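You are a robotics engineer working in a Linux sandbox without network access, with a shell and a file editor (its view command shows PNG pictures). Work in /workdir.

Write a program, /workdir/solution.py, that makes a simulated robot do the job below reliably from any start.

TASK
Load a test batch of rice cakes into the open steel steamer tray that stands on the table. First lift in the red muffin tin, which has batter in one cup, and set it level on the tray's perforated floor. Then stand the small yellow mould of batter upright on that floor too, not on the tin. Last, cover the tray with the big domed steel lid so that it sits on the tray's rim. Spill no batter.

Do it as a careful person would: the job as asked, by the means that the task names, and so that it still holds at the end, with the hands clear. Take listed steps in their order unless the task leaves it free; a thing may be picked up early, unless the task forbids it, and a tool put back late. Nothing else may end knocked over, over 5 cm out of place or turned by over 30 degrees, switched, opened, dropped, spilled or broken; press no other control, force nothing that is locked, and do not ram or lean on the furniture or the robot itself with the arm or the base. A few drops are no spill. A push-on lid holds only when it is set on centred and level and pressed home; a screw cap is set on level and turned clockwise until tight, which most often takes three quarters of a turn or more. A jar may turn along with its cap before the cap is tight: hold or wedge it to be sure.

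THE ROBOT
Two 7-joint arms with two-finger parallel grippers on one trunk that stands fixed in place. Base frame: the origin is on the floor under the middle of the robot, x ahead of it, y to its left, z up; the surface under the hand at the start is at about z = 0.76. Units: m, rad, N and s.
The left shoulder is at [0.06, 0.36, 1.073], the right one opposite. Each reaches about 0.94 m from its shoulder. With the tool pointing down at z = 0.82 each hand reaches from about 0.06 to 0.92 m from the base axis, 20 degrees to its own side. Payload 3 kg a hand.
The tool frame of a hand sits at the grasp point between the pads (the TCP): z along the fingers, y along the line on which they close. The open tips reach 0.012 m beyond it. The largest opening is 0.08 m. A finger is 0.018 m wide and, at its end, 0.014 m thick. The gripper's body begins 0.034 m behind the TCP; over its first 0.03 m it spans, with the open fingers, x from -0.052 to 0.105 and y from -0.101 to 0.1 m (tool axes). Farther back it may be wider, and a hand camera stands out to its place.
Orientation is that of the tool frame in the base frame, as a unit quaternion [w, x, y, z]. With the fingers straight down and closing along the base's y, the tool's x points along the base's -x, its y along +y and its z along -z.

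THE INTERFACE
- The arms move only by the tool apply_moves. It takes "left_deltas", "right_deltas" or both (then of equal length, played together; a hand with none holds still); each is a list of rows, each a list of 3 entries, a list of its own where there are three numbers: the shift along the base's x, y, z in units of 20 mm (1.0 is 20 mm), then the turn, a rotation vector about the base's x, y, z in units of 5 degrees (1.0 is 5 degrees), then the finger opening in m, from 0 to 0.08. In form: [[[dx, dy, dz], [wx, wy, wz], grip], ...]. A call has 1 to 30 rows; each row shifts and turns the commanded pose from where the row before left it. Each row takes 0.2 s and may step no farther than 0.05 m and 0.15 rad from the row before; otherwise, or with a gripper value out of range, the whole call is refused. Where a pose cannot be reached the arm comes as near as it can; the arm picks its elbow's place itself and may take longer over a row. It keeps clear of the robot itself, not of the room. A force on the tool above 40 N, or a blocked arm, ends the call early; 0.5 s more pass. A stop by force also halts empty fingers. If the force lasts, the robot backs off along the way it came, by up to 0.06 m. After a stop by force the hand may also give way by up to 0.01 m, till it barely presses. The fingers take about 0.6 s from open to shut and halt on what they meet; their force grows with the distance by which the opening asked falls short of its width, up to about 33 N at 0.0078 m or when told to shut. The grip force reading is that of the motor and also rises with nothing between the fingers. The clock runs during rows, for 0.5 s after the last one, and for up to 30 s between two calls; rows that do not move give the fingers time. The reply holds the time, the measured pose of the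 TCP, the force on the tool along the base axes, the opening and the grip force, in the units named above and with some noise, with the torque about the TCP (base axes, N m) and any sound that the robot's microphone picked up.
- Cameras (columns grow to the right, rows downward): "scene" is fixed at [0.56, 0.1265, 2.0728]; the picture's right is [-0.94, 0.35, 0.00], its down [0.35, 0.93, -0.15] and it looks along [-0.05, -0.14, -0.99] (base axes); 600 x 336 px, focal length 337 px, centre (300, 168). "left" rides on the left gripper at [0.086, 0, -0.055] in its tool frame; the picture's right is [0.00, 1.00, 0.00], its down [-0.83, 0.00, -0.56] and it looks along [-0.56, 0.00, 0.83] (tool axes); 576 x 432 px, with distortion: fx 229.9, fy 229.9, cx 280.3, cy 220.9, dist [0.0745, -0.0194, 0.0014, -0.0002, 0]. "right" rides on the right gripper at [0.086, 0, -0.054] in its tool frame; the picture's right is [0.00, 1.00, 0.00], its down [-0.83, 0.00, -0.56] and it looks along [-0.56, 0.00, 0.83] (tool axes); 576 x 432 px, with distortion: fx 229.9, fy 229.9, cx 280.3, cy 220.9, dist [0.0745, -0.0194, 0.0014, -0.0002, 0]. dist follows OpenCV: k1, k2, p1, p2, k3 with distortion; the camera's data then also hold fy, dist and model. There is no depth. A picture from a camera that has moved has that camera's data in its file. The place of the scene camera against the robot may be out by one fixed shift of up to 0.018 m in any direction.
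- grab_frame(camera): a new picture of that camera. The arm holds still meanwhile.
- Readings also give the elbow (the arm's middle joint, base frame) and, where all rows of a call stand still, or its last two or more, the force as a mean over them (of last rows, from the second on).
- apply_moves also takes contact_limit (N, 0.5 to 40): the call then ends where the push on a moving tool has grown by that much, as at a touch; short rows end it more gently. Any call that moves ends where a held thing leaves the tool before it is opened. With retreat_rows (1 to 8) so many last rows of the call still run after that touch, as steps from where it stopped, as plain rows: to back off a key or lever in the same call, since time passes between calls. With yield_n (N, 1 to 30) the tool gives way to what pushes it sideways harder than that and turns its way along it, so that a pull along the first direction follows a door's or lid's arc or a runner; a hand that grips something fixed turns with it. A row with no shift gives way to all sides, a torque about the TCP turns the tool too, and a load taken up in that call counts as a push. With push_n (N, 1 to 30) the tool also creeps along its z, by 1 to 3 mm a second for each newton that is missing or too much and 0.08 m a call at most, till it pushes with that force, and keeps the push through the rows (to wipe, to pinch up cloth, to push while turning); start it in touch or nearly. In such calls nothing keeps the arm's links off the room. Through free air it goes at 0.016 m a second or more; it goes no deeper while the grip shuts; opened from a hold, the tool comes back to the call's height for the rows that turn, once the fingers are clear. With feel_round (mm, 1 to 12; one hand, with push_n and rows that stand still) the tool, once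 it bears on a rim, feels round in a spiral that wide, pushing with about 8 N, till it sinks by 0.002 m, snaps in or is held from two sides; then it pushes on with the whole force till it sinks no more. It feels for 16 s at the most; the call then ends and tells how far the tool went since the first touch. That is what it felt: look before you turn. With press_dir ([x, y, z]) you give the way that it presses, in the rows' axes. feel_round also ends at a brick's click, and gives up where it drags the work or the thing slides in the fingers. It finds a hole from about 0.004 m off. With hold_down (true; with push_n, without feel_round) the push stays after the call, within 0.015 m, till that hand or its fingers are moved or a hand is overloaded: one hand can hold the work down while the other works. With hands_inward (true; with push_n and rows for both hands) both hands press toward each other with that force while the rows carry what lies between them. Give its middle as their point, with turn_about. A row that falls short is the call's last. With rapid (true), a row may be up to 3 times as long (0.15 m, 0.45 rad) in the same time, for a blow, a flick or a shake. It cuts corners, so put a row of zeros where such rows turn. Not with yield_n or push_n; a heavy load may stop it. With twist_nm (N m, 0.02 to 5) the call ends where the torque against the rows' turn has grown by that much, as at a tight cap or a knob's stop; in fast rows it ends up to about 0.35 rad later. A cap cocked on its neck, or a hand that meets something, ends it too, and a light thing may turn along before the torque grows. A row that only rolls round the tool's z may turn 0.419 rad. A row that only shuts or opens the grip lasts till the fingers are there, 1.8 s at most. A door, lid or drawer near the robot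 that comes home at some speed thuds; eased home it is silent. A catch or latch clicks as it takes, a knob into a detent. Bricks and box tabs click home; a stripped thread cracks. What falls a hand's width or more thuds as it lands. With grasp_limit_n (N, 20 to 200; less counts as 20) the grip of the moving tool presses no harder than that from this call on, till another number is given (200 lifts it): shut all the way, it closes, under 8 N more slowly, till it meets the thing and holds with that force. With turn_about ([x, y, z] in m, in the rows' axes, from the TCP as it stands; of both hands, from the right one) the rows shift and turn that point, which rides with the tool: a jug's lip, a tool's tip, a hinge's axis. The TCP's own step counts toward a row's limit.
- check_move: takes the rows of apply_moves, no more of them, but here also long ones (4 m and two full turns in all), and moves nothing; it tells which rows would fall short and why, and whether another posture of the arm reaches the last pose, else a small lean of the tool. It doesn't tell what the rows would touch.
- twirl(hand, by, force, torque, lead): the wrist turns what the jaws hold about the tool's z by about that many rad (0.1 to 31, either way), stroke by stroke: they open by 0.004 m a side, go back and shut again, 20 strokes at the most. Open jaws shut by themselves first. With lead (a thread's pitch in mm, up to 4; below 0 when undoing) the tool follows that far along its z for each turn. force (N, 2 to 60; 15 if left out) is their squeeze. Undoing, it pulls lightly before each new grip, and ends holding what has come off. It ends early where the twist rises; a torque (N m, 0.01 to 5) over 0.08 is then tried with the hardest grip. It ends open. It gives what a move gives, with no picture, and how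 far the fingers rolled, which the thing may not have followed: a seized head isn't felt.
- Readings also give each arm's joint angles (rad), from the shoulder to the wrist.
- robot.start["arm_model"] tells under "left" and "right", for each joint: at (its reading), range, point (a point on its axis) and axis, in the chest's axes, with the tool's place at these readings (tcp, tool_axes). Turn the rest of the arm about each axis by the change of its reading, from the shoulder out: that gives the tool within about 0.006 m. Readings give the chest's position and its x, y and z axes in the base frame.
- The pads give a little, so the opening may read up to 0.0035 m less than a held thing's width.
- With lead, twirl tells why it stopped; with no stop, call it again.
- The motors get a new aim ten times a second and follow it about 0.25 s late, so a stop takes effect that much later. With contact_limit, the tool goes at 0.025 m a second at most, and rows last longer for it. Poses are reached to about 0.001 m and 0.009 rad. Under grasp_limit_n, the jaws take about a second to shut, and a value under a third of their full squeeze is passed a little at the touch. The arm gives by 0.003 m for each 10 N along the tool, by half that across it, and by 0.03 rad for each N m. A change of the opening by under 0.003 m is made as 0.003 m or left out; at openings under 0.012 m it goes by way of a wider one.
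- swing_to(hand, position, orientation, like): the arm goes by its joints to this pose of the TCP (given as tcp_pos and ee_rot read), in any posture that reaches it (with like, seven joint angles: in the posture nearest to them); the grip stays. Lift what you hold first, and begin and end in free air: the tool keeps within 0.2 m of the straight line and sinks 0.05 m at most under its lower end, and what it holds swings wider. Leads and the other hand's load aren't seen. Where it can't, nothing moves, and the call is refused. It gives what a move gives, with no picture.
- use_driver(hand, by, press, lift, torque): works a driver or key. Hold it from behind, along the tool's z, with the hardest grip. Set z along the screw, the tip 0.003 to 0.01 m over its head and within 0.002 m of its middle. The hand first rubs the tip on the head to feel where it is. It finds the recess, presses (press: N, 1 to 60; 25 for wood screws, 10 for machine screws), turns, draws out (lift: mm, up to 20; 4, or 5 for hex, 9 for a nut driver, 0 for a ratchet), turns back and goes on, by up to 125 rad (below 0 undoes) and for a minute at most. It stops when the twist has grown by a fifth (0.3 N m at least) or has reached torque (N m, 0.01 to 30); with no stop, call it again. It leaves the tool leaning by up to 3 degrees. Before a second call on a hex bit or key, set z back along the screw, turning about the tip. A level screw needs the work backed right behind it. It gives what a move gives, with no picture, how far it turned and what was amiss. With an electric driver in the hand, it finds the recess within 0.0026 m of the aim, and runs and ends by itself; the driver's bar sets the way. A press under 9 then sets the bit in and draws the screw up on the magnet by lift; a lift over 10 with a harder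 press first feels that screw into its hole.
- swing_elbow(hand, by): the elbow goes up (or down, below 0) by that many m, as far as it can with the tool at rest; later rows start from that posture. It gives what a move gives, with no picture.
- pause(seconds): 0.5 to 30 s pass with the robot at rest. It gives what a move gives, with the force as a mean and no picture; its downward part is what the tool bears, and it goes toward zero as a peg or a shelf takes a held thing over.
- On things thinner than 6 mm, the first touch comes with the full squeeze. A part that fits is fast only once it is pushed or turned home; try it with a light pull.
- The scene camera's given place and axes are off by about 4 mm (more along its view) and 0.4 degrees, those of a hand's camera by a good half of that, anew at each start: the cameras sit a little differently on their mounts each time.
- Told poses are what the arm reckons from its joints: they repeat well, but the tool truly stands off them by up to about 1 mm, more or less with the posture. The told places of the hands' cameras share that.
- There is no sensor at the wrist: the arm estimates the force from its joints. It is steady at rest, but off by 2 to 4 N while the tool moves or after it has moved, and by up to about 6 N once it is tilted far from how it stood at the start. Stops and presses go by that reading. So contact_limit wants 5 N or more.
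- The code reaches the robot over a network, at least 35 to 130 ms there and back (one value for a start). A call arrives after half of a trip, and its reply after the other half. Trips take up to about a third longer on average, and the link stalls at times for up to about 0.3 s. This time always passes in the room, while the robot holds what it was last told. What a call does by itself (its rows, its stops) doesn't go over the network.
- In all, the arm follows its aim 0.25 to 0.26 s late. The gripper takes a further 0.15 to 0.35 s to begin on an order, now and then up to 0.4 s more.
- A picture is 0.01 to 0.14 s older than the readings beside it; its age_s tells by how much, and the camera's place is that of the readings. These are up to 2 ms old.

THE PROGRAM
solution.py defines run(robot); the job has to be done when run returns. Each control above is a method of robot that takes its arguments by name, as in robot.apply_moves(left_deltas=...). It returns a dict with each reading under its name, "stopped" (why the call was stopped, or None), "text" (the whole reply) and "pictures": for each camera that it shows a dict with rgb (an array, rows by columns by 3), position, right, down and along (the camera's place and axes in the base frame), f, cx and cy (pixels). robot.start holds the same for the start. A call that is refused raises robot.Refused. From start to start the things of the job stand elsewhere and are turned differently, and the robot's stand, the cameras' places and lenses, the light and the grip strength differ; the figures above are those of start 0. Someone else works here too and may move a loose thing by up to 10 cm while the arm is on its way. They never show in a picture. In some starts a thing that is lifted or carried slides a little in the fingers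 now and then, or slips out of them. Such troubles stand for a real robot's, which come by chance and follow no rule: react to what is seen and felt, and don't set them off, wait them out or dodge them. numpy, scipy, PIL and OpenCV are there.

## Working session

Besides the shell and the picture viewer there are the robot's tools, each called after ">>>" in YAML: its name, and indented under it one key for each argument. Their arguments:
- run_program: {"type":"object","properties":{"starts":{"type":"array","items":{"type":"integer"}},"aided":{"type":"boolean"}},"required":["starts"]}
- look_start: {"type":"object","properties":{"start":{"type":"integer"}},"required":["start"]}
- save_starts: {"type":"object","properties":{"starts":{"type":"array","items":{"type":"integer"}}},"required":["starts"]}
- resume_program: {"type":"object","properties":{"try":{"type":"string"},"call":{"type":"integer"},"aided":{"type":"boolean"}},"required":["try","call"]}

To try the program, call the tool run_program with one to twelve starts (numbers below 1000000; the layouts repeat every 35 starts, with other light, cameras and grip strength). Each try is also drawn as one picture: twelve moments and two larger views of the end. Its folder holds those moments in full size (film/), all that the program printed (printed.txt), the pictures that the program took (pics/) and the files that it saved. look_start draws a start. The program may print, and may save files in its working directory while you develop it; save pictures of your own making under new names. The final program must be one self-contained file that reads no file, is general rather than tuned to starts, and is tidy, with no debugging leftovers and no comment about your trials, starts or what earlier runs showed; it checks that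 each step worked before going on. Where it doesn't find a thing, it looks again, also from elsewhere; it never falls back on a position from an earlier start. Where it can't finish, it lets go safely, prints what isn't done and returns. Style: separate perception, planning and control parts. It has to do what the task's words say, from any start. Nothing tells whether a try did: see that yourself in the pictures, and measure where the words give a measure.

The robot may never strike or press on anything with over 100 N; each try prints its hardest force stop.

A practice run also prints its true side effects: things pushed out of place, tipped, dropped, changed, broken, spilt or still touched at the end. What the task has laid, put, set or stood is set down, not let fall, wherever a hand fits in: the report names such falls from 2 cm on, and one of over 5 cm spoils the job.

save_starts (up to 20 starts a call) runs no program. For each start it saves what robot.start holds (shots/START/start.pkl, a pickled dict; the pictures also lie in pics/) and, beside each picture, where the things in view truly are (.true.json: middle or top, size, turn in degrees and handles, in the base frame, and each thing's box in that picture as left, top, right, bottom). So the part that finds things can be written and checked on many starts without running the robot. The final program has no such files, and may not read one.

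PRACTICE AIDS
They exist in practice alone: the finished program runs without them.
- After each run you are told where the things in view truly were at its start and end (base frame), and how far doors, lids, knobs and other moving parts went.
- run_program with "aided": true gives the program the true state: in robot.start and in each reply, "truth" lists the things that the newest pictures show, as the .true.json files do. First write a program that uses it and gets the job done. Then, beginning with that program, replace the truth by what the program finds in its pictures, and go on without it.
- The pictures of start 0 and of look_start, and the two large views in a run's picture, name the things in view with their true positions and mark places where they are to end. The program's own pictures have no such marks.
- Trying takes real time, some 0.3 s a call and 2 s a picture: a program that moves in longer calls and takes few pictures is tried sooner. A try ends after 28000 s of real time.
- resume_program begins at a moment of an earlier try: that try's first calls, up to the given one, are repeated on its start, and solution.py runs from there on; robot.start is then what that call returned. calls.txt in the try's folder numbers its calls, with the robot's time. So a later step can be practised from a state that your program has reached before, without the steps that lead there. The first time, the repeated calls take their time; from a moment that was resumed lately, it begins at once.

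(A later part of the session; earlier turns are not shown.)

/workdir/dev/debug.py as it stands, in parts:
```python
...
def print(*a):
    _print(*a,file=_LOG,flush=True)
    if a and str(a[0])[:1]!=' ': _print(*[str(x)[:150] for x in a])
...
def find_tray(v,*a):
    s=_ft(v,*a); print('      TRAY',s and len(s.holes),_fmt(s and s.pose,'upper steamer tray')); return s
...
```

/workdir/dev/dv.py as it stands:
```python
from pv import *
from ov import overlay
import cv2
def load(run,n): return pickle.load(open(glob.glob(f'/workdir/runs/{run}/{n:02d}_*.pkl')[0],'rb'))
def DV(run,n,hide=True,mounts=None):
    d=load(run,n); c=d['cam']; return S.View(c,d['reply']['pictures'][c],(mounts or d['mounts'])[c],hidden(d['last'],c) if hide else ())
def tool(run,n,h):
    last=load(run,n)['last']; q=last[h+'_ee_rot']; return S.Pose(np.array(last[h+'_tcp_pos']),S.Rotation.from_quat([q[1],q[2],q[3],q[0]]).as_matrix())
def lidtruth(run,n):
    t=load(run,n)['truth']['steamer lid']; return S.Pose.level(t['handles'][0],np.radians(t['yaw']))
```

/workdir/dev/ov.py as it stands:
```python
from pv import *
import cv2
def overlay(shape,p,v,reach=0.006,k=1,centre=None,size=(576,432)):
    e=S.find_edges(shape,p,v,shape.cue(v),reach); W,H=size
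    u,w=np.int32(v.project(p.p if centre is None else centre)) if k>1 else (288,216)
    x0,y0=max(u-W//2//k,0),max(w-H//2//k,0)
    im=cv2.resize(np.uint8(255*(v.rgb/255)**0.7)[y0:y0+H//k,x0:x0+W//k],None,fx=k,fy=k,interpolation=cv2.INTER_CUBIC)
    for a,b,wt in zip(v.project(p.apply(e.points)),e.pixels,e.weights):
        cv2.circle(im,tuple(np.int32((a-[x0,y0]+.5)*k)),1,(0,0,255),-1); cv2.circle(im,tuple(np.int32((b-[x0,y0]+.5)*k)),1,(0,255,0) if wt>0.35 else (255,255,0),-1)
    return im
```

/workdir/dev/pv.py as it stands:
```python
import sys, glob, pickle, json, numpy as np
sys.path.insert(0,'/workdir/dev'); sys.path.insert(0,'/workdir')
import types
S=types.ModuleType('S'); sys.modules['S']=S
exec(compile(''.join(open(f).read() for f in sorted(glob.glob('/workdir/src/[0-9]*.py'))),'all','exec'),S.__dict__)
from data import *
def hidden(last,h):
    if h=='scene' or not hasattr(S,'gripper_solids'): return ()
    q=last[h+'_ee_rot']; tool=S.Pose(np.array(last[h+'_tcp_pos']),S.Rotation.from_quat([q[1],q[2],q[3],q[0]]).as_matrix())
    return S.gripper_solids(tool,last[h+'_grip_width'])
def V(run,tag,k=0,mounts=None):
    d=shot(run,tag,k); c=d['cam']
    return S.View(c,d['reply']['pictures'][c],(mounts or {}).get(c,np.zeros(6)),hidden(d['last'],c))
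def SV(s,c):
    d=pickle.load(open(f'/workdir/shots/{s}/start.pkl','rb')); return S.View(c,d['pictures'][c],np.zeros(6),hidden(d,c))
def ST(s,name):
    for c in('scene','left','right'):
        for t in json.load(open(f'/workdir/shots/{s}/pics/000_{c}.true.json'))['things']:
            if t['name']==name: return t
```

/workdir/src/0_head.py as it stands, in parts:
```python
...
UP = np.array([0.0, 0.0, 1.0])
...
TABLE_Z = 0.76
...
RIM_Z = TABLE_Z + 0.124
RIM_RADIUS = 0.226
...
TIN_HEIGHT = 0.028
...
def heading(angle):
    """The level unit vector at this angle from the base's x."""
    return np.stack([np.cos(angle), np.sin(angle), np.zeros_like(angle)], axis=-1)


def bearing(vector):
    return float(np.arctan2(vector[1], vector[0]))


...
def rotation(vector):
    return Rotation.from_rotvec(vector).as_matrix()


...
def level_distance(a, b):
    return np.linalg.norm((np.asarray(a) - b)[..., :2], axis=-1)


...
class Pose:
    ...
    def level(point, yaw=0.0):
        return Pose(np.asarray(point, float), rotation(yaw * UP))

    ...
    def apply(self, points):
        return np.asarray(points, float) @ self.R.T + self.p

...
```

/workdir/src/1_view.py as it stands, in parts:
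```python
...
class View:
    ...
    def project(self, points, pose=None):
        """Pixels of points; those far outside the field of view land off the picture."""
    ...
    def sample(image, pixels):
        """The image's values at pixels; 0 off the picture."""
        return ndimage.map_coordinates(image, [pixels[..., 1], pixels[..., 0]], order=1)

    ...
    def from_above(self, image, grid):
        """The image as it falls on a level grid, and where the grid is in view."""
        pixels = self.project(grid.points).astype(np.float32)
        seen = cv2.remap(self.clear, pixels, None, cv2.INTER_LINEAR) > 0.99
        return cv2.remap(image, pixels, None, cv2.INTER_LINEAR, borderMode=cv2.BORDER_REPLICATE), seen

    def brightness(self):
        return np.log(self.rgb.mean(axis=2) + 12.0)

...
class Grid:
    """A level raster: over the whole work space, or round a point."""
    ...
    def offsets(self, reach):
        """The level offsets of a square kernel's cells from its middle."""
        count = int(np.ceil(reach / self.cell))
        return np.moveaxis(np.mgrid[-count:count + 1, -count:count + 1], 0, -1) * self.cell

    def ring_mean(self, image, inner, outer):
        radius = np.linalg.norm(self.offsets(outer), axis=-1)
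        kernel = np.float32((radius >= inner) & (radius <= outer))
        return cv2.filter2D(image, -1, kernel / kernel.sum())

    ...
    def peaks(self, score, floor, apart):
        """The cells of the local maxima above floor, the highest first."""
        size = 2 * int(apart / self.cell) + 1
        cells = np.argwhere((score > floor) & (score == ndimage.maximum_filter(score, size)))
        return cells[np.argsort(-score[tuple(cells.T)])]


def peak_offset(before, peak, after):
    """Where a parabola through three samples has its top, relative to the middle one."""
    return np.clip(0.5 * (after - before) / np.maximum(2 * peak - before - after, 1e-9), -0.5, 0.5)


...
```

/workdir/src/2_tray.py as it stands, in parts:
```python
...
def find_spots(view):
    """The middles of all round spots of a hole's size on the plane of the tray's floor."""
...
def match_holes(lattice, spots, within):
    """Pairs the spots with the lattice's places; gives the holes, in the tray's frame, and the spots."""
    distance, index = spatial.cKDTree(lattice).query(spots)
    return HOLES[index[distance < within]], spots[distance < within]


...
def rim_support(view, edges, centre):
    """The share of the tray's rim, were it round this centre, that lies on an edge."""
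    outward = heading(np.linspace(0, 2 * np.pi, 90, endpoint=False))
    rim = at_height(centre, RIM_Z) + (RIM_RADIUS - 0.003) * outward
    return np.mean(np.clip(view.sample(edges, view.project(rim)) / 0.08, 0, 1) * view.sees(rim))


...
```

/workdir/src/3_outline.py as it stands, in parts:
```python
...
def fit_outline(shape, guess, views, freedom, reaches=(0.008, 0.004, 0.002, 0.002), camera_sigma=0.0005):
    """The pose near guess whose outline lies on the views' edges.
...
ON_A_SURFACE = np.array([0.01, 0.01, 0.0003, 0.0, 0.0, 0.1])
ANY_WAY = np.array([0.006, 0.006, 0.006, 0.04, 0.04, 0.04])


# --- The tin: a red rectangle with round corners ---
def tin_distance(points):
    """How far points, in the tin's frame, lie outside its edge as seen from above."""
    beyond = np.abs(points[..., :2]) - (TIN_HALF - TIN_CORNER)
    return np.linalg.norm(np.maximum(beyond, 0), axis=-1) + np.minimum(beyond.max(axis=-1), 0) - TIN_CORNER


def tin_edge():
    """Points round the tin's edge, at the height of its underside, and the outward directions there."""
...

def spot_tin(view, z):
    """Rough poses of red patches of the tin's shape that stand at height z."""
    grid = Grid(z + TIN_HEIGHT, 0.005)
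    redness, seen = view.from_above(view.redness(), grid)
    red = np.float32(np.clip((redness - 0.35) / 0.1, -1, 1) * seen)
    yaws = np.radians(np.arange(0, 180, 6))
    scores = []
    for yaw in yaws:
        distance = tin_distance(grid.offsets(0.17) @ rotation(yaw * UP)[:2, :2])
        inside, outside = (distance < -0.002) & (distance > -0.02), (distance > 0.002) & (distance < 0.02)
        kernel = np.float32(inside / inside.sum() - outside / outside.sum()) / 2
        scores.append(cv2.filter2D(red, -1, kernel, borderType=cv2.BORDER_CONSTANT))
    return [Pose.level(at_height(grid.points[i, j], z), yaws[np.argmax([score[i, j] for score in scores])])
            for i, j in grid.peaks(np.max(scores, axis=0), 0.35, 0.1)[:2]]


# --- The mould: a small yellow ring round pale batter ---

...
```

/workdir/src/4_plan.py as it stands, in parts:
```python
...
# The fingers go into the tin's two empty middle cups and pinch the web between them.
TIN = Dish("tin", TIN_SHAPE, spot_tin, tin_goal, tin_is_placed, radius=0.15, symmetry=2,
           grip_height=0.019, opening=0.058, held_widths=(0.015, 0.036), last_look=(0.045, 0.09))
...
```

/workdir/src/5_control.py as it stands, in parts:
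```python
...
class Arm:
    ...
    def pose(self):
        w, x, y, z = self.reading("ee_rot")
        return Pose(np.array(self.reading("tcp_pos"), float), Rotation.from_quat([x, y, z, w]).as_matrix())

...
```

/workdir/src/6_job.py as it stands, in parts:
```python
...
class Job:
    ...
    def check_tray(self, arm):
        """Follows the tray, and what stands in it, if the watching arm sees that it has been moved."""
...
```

>>> resume_program:
  try: "012_start14"
  call: 44
  aided: true

```text
start 14: the program ran to its end; ended at 86 s after 11 calls; force stops 1, the hardest at 40 N; side effects: tin spare tipped; spare muffin tin was let fall 5 cm into its place; picture: runs/016_start14/film.png
truly, at the start (base frame, m): spare muffin tin middle [0.36, -0.23, 0.776], turned 0.0 degrees; upper steamer tray top [0.72, -0.05, 0.763], turned -70.0 degrees; puto mould middle [0.314, 0.066, 0.775], turned -171.0 degrees; steamer lid middle [0.47, 0.35, 0.874], turned -90.0 degrees; rim of the upper steamer tray top [0.72, -0.05, 0.866], turned -78.0 degrees; upper steamer tray middle [0.72, -0.05, 0.85], turned -70.0 degrees
truly, at the end (base frame, m): spare muffin tin middle [0.485, -0.174, 0.853], turned -33.0 degrees; upper steamer tray top [0.729, -0.044, 0.763], turned -70.0 degrees; puto mould middle [0.314, 0.066, 0.775], turned -171.0 degrees; steamer lid middle [0.47, 0.35, 0.874], turned -90.0 degrees; rim of the upper steamer tray top [0.729, -0.044, 0.866], turned -78.0 degrees; part-topped muffin tin middle [0.64, -0.502, 0.776], turned 127.0 degrees; upper steamer tray middle [0.729, -0.044, 0.85], turned -70.0 degrees
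truly, parts that move: anthurium leaf turns from -25 (shut) to 35 (open) degrees: 0.1 at the start, 0.1 to 0.1 on the way, 0.1 at the end; anthurium flower turns from -25 (shut) to 35 (open) degrees: 0 at the start, 0 to 0 on the way, 0 at the end
```

```bash
cd /workdir && cat runs/016_start14/log.txt | cut -c1-200; cd dev && python - <<'EOF'
from dv import *
ims=[np.uint8(DV('016_start14',n).rgb) for n in (1,2,3,5)]
cv2.imwrite('/workdir/pics/lean.png',np.vstack([np.hstack(ims[:2]),np.hstack(ims[2:])])[...,::-1])
EOF
```

```text
      TRUTH n tin ([0.485, -0.174, 0.853], 42, None) -33.0
      TRUTH  tray ([0.729, -0.044, 0.763], None, None) -70.0
      TRUTH mould ([0.314, 0.066, 0.775], 0, None) -171.0
      TRUTH r lid ([0.47, 0.35, 0.874], 0, [[0.47, 0.35, 0.978]]) -90.0
      OTHER {'name': 'rim of the upper steamer tray', 'top': [0.729, -0.044, 0.866], 'size': [0.437, 0.437], 'yaw': -78.0}
      OTHER {'name': 'part-topped muffin tin', 'centre': [0.64, -0.502, 0.776], 'size': [0.186, 0.268, 0.032], 'yaw': 127.0, 'tilt': 0, 'foot_top_z': [0.76, 0.792]}
      OTHER {'name': 'upper steamer tray', 'centre': [0.729, -0.044, 0.85], 'size': [0.579, 0.453, 0.18], 'yaw': -70.0, 'tilt': 0, 'foot_top_z': [0.76, 0.94], 'handles': [[0.824, -0.306, 0.93], [0.634
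   73.1 r 1 [0.3608, -0.2283, 0.9372] w 0.0585 F [-0.1, 0.1, 0.8] q [0.2, -0.5, 0.3, 2.9, 0.2, 0.7, -1.3] 
   74.7 r 5 [0.3606, -0.2284, 1.1007] w 0.0585 F [-2.3, -0.3, -0.4] q [0.2, -0.7, 0.2, 2.7, 0.1, 1.2, -1.3] 
   78.1 r 14 [0.4241, -0.2302, 1.1702] w 0.0585 F [-0.1, 0.2, 1.2] q [-0.3, -0.4, 0.5, 2.1, 0.2, 1.7, 0.1] 
   PIC 1 right _run
   79.9 r 6 [0.565, -0.3288, 1.1949] w 0.0585 F [-1.7, 0.4, 0.5] q [-0.3, 0.1, 0.4, 1.6, -0.2, 1.8, -0.4] 
   PIC 2 right _run
      OTHER {'name': 'anthurium leaf', 'centre': [0.912, -0.404, 1.012], 'moves': 'turns', 'axis': [0.21, -0.98, 0.0], 'pivot': [1.048, -0.379, 0.875], 'now': 0.1, 'shut_open': [-25.0, 35.0]}
      OTHER {'name': 'anthurium flower', 'centre': [0.976, -0.457, 1.108], 'moves': 'turns', 'axis': [0.68, -0.73, 0.0], 'pivot': [1.053, -0.387, 0.875], 'now': 0.0, 'shut_open': [-25.0, 35.0]}
   82.6 r 10 [0.4276, -0.2463, 0.9842] w 0.0585 F [0.6, 1.1, 1.4] q [0.3, -0.5, 0.0, 2.9, 1.1, 0.4, -1.6] 
   PIC 3 right _run
   PIC 4 left _run
   85.8 l 12 [0.4234, 0.2298, 1.1707] w 0.0799 F [-0.6, 0.6, 0.3] q [0.1, -0.3, 0.2, 2.1, 0.1, 1.7, 0.2] 
   PIC 5 left _run
```

View /workdir/pics/lean.png

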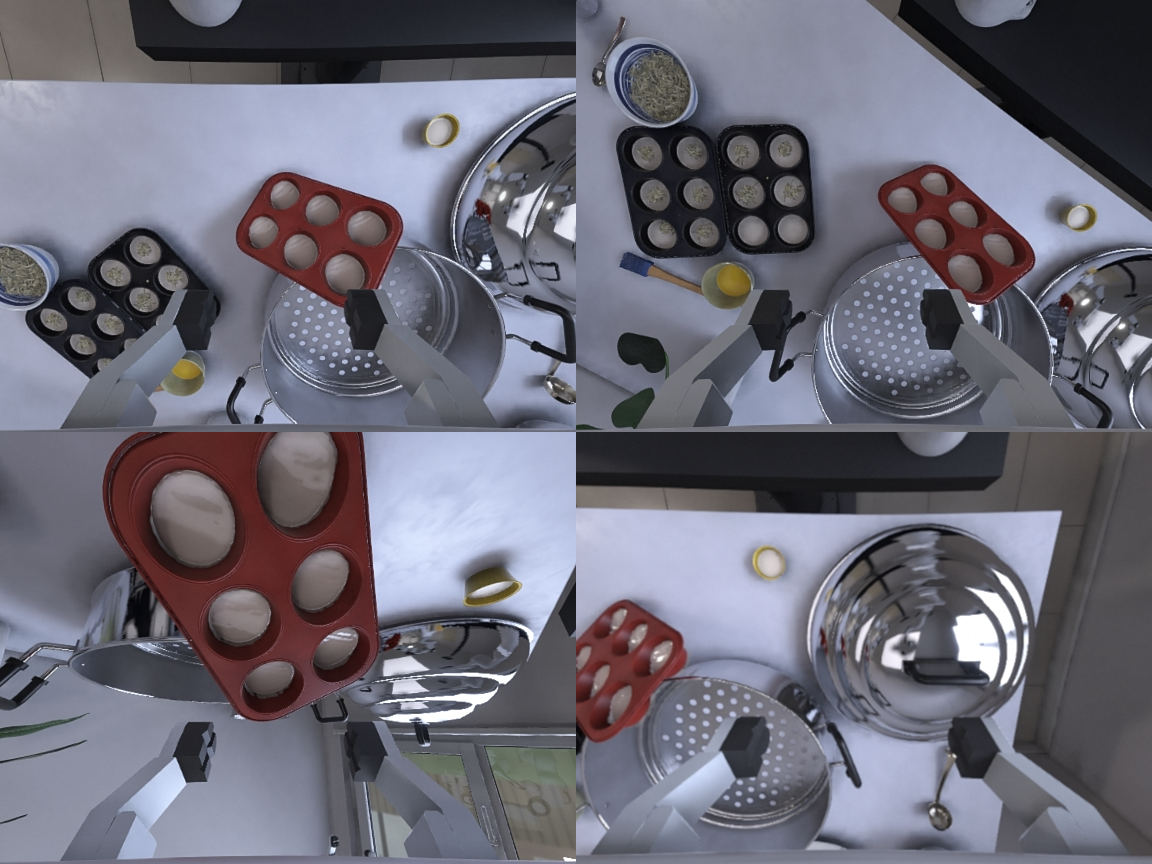

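```bash
cd /workdir && cp -r src dev/src_v1 && python - <<'EOF'
p='src/3_outline.py'; s=open(p).read()
s=s.replace('''ANY_WAY = np.array([0.006, 0.006, 0.006, 0.04, 0.04, 0.04])
''','''ANY_WAY = np.array([0.006, 0.006, 0.006, 0.04, 0.04, 0.04])
WIDE_REACHES = (0.03, 0.02, 0.012, 0.008, 0.004, 0.002, 0.002)
''')
old=s[s.index('def spot_tin(view, z):'):s.index('# --- The mould: a small')]
new='''def spot_level_tin(view):
    """Rough poses of red patches of the tin's shape."""
    grid = Grid(TABLE_Z + TIN_HEIGHT, 0.005)
    redness, seen = view.from_above(view.redness(), grid)
    red = np.float32(np.clip((redness - 0.35) / 0.1, -1, 1) * seen)
    yaws = np.radians(np.arange(0, 180, 6))
    scores = []
    for yaw in yaws:
        distance = tin_distance(grid.offsets(0.17) @ rotation(yaw * UP)[:2, :2])
        inside, outside = (distance < -0.002) & (distance > -0.02), (distance > 0.002) & (distance < 0.02)
        kernel = np.float32(inside / inside.sum() - outside / outside.sum()) / 2
        scores.append(cv2.filter2D(red, -1, kernel, borderType=cv2.BORDER_CONSTANT))
    return [Pose.level(grid.points[i, j], yaws[np.argmax([score[i, j] for score in scores])])
            for i, j in grid.peaks(np.max(scores, axis=0), 0.35, 0.1)[:2]]


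def spot_leaning_tin(view, tray):
    """Rough poses of a tin that has fallen against the tray's wall, from outside or from within."""
    red = np.float32(np.clip((view.redness() - 0.35) / 0.1, 0, 1) * view.clear)
    grid = Grid(RIM_Z - 0.025, 0.005, tray.p, RIM_RADIUS + 0.25)
    patch, seen = view.from_above(red, grid)
    share = grid.ring_mean(patch * seen, 0.0, 0.15)
    if share.max() < 0.12:
        return []
    middle = grid.points[share > 0.9 * share.max()].mean(axis=0)
    points, outward = tin_edge()
    bands = np.stack([points - 0.01 * outward, points + 0.01 * outward])

    def pose_of(x):
        return Pose(middle + 0.1 * x[:3], rotation([x[3], x[4], 0]) @ rotation(x[5] * UP))

    def mismatch(x, image):
        inside, outside = view.sample(image, view.project(pose_of(x).apply(bands)))
        return np.mean(outside - inside)

    soft = cv2.GaussianBlur(red, (0, 0), 4.0)
    hinge = np.cross(UP, heading(bearing(middle - tray.p)))
    starts = [np.array([0, 0, 0, *(lean * hinge[:2]), yaw])
              for lean in (-0.7, -0.4, 0.4, 0.7) for yaw in np.radians(np.arange(0, 180, 15))]
    starts.sort(key=lambda x: mismatch(x, soft))
    best = sorted((optimize.minimize(mismatch, x, args=(soft,), method="Powell", options={"maxfev": 600})
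                   for x in starts[:6]), key=lambda result: result.fun)
    return [pose_of(result.x) @ Pose.level(-TIN_HEIGHT * UP) for result in best[:2]]


'''
s=s.replace(old,new)
open(p,'w').write(s)
EOF
cd dev && cat > t8.py <<'EOF'
import sys,re
from dv import *
import time
run=sys.argv[1]; ims=[]
for n in map(int,sys.argv[2:]):
    v=DV(run,n); d=load(run,n); tr=d['truth']['upper steamer tray']; tray=S.Pose.level([*tr['top'][:2],0.76])
    t=time.time(); rs=S.spot_leaning_tin(v,tray); dt=time.time()-t
    tt=d['truth']['spare muffin tin']; print(n,'truth',tt['centre'],tt['tilt'],tt['yaw'],'dt %.2f'%dt)
    for r in rs:
        f=S.fit_outline(S.TIN_SHAPE,r,[v],3*S.ANY_WAY)
        print('   rough',np.round(r.apply([0,0,.016]),3),round(np.degrees(r.tilt),1),'fit',np.round(f.pose.apply([0,0,.016]),4),round(np.degrees(f.pose.tilt),1),round(np.degrees(f.pose.yaw),1),'sup %.2f'%f.support)
    if rs: ims.append(overlay(S.TIN_SHAPE,S.fit_outline(S.TIN_SHAPE,rs[0],[v],3*S.ANY_WAY).pose,v))
while len(ims)%2: ims.append(0*ims[0])
cv2.imwrite('/workdir/pics/lean.png',np.vstack([np.hstack(ims[i:i+2]) for i in range(0,len(ims),2)])[...,::-1])
EOF
sed -i 's/spot_tin, tin_goal/spot_level_tin, tin_goal/' ../src/4_plan.py; python t8.py 016_start14 1 2 3 4 5
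```

```text
1 truth [0.485, -0.174, 0.853] 42 -33.0 dt 1.52
   rough [ 0.488 -0.175  0.846] 40.1 fit [ 0.487  -0.1741  0.8489] 41.8 73.5 sup 1.00
   rough [ 0.489 -0.175  0.845] 39.7 fit [ 0.487  -0.1741  0.8489] 41.8 73.5 sup 1.00
2 truth [0.485, -0.174, 0.853] 42 -33.0 dt 1.42
   rough [ 0.485 -0.174  0.847] 41.2 fit [ 0.4855 -0.1737  0.8506] 41.9 73.9 sup 1.00
   rough [ 0.485 -0.174  0.847] 41.2 fit [ 0.4855 -0.1737  0.8506] 41.9 73.9 sup 1.00
3 truth [0.485, -0.174, 0.853] 42 -33.0 dt 1.60
   rough [0.983 0.304 0.853] 14.9 fit [0.9828 0.3042 0.8535] 14.9 45.8 sup 0.00
   rough [1.039 0.379 0.853] 5.8 fit [1.0385 0.3794 0.8527] 5.8 45.2 sup 0.00
4 truth [0.485, -0.174, 0.853] 42 -33.0 dt 0.02
5 truth [0.485, -0.174, 0.853] 42 -33.0 dt 1.66
   rough [ 0.484 -0.17   0.853] 51.0 fit [ 0.4842 -0.1696  0.8526] 51.0 86.2 sup 0.00
   rough [ 0.485 -0.17   0.85 ] 40.1 fit [ 0.485  -0.1699  0.8499] 40.1 70.3 sup 0.00
```

```bash
cd /workdir/dev && cat > t9.py <<'EOF'
from dv import *
import os
ims=[]
for f in sorted(glob.glob('/workdir/runs/01[12]_*/*check_tray.pkl')):
    run=f.split('/')[-2]; n=int(os.path.basename(f)[:2]); v=DV(run,n); d=load(run,n)
    tray=S.Pose(*d['tray']); spots=S.find_spots(v)
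    h,m=S.match_holes(tray.apply(S.HOLES),spots,0.004)
    s=S.find_tray(v)
    edges = S.ndimage.maximum_filter(S.ndimage.gaussian_gradient_magnitude(v.brightness(), 0.8), 3)
    print(run,n,d['tag'],d['cam'],'spots',len(spots),'matched',len(h),'rim %.2f'%S.rim_support(v,edges,tray.p),s and (len(s.holes),np.round((s.pose.p-tray.p)*1000,1)))
    if 'cover' in d['tag'] and len(ims)<4:
        im=np.uint8(v.rgb).copy()
        for p in v.project(spots): cv2.circle(im,tuple(np.int32(p+.5)),1,(255,0,255),-1)
        ims.append(im)
cv2.imwrite('/workdir/pics/ct.png',np.vstack([np.hstack(ims[i:i+2]) for i in range(0,len(ims),2)])[...,::-1])
EOF
python t9.py
```

```text
011_start5 10 load.check_tray left spots 355 matched 92 rim 0.84 (92, array([-0.2, -0.8,  0. ]))
011_start5 15 load.check_tray left spots 307 matched 38 rim 0.84 (38, array([-0.5, -0.8,  0. ]))
011_start5 23 cover.check_tray right spots 188 matched 19 rim 0.82 None
012_start1 10 load.check_tray left spots 426 matched 92 rim 0.83 (92, array([-1.1, -1.4,  0. ]))
012_start1 15 load.check_tray left spots 395 matched 41 rim 0.83 (41, array([-1.4, -1.1,  0. ]))
012_start1 20 cover.check_tray right spots 183 matched 19 rim 0.80 None
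012_start14 12 load.check_tray left spots 383 matched 88 rim 0.84 (88, array([ 0. , -0.1,  0. ]))
012_start17 10 load.check_tray left spots 387 matched 91 rim 0.82 (91, array([-0.9,  0.1,  0. ]))
012_start17 15 load.check_tray left spots 342 matched 37 rim 0.82 (41, array([-1.3, -0.3,  0. ]))
012_start17 20 cover.check_tray right spots 185 matched 20 rim 0.82 None
012_start2 10 load.check_tray left spots 358 matched 89 rim 0.83 (89, array([ 0. , -0.5,  0. ]))
012_start2 15 load.check_tray left spots 328 matched 36 rim 0.82 (37, array([-0.3, -0.8,  0. ]))
012_start2 20 cover.check_tray right spots 202 matched 20 rim 0.80 None
012_start6 10 load.check_tray left spots 345 matched 90 rim 0.83 (90, array([-0.2, -0.4,  0. ]))
012_start6 15 load.check_tray left spots 315 matched 37 rim 0.83 (38, array([-0.5, -0.5,  0. ]))
012_start6 20 cover.check_tray right spots 219 matched 17 rim 0.82 None
012_start9 10 load.check_tray left spots 363 matched 92 rim 0.82 (92, array([-0.4, -0.6,  0. ]))
012_start9 15 load.check_tray left spots 330 matched 39 rim 0.84 (40, array([-1. , -0.3,  0. ]))
012_start9 20 cover.check_tray right spots 303 matched 20 rim 0.84 None
```

View /workdir/pics/ct.png

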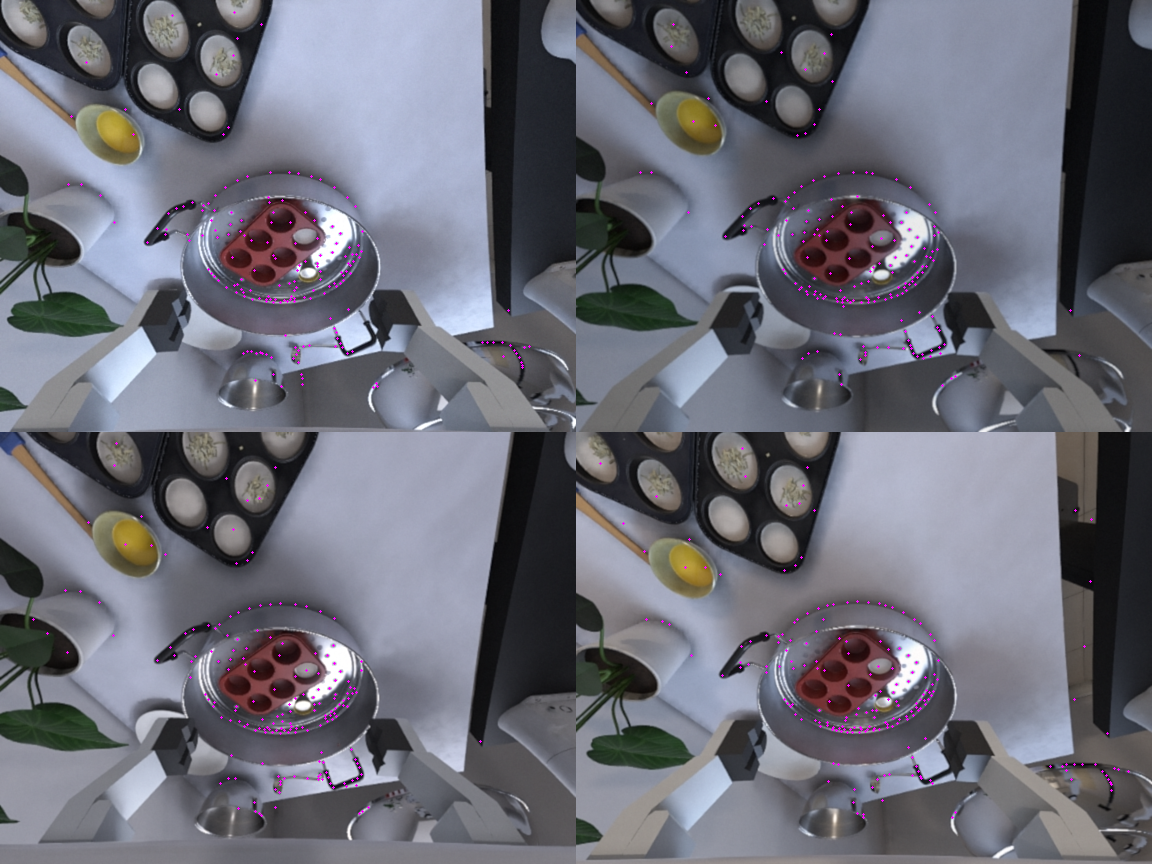

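```bash
cd /workdir/dev && cat > t9.py <<'EOF'
from dv import *
import os,time
from scipy import ndimage
def find_rim(view, near):
    grid = S.Grid(S.RIM_Z, 0.002, near, S.RIM_RADIUS + 0.14)
    edges = np.clip(ndimage.gaussian_gradient_magnitude(view.brightness(), 0.8) / 0.08, 0, 1)
    image, seen = view.from_above(edges, grid)
    image=np.float32(image*seen)
    ring = lambda a,b: grid.ring_mean(image, S.RIM_RADIUS+a, S.RIM_RADIUS+b)
    score = ring(-0.007,0.001) - 0.5*(ring(-0.017,-0.009)+ring(0.003,0.011))
    score = cv2.GaussianBlur(score,(0,0),0.7)
    score[S.level_distance(grid.points, near)>0.135]=0
    i, j = np.unravel_index(np.argmax(score), score.shape)
    off=[S.peak_offset(*score[i-1:i+2,j]),S.peak_offset(*score[i,j-1:j+2]),0]
    s2=score.copy(); s2[S.level_distance(grid.points,grid.points[i,j])<0.02]=0
    return grid.points[i,j]+grid.cell*np.array(off), score[i,j], s2.max()
rng=np.random.default_rng(0)
for f in sorted(glob.glob('/workdir/runs/01[12]_*/*check_tray.pkl')+glob.glob('/workdir/runs/012_start[129]/0[2-5]_survey.pkl')):
    run=f.split('/')[-2]; n=int(os.path.basename(f)[:2]); d=load(run,n); m=load(run,8)['mounts']; v=DV(run,n,mounts=m)
    tr=np.array(load(run,8)['truth']['upper steamer tray']['top'])
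    t=time.time(); p,s,s2=find_rim(v,tr+rng.uniform(-.08,.08,3))
    print(run,n,d['tag'],d['cam'],np.round((p-tr)[:2]*1000,1),'%.2f %.2f dt %.2f'%(s,s2,time.time()-t))
EOF
python t9.py
```

```text
011_start5 10 load.check_tray left [-1.3  3. ] 0.34 0.06 dt 0.15
011_start5 15 load.check_tray left [-1.6  2.9] 0.33 0.08 dt 0.11
011_start5 23 cover.check_tray right [-2.5 -4.3] 0.29 0.06 dt 0.10
012_start1 2 survey right [-3.2 -0.3] 0.18 0.06 dt 0.10
012_start1 3 survey right [-1.1 -3.4] 0.19 0.07 dt 0.10
012_start1 4 survey left [-1.6 -0.8] 0.28 0.06 dt 0.14
012_start1 5 survey left [-0.6  3.3] 0.32 0.07 dt 0.13
012_start1 10 load.check_tray left [-1.4  1.3] 0.32 0.07 dt 0.14
012_start1 15 load.check_tray left [-1.4  1.8] 0.31 0.06 dt 0.13
012_start1 20 cover.check_tray right [ 0.2 -6.9] 0.24 0.07 dt 0.14
012_start14 12 load.check_tray left [-1.3  3.5] 0.33 0.07 dt 0.13
012_start17 10 load.check_tray left [-1.6  3.1] 0.33 0.07 dt 0.14
012_start17 15 load.check_tray left [-1.7  2.9] 0.32 0.07 dt 0.14
012_start17 20 cover.check_tray right [ 1.5 -6.4] 0.26 0.07 dt 0.13
012_start2 2 survey right [-0.4  1. ] 0.15 0.07 dt 0.13
012_start2 3 survey right [-1.8  2.2] 0.16 0.07 dt 0.14
012_start2 4 survey left [-2.6  1.5] 0.27 0.07 dt 0.14
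012_start2 5 survey left [-1.1  4.4] 0.31 0.08 dt 0.14
012_start2 10 load.check_tray left [-0.9  4.1] 0.33 0.05 dt 0.13
012_start2 15 load.check_tray left [-0.7  4.1] 0.32 0.05 dt 0.15
012_start2 20 cover.check_tray right [-1.7 -4.3] 0.26 0.06 dt 0.13
012_start6 10 load.check_tray left [-0.5  2.9] 0.32 0.05 dt 0.14
012_start6 15 load.check_tray left [-0.6  2.8] 0.31 0.06 dt 0.13
012_start6 20 cover.check_tray right [-0.2 -4.8] 0.22 0.06 dt 0.14
012_start9 2 survey right [-1.7 -0.7] 0.17 0.04 dt 0.13
012_start9 3 survey right [-2.9 -4.7] 0.16 0.07 dt 0.14
012_start9 4 survey left [-2.6 -0.3] 0.29 0.07 dt 0.14
012_start9 5 survey left [-1.1  2.1] 0.34 0.07 dt 0.14
012_start9 10 load.check_tray left [-1.3  2. ] 0.35 0.08 dt 0.13
012_start9 15 load.check_tray left [-1.3  2.4] 0.35 0.07 dt 0.14
012_start9 20 cover.check_tray right [-1.2 -5.7] 0.27 0.07 dt 0.14
```

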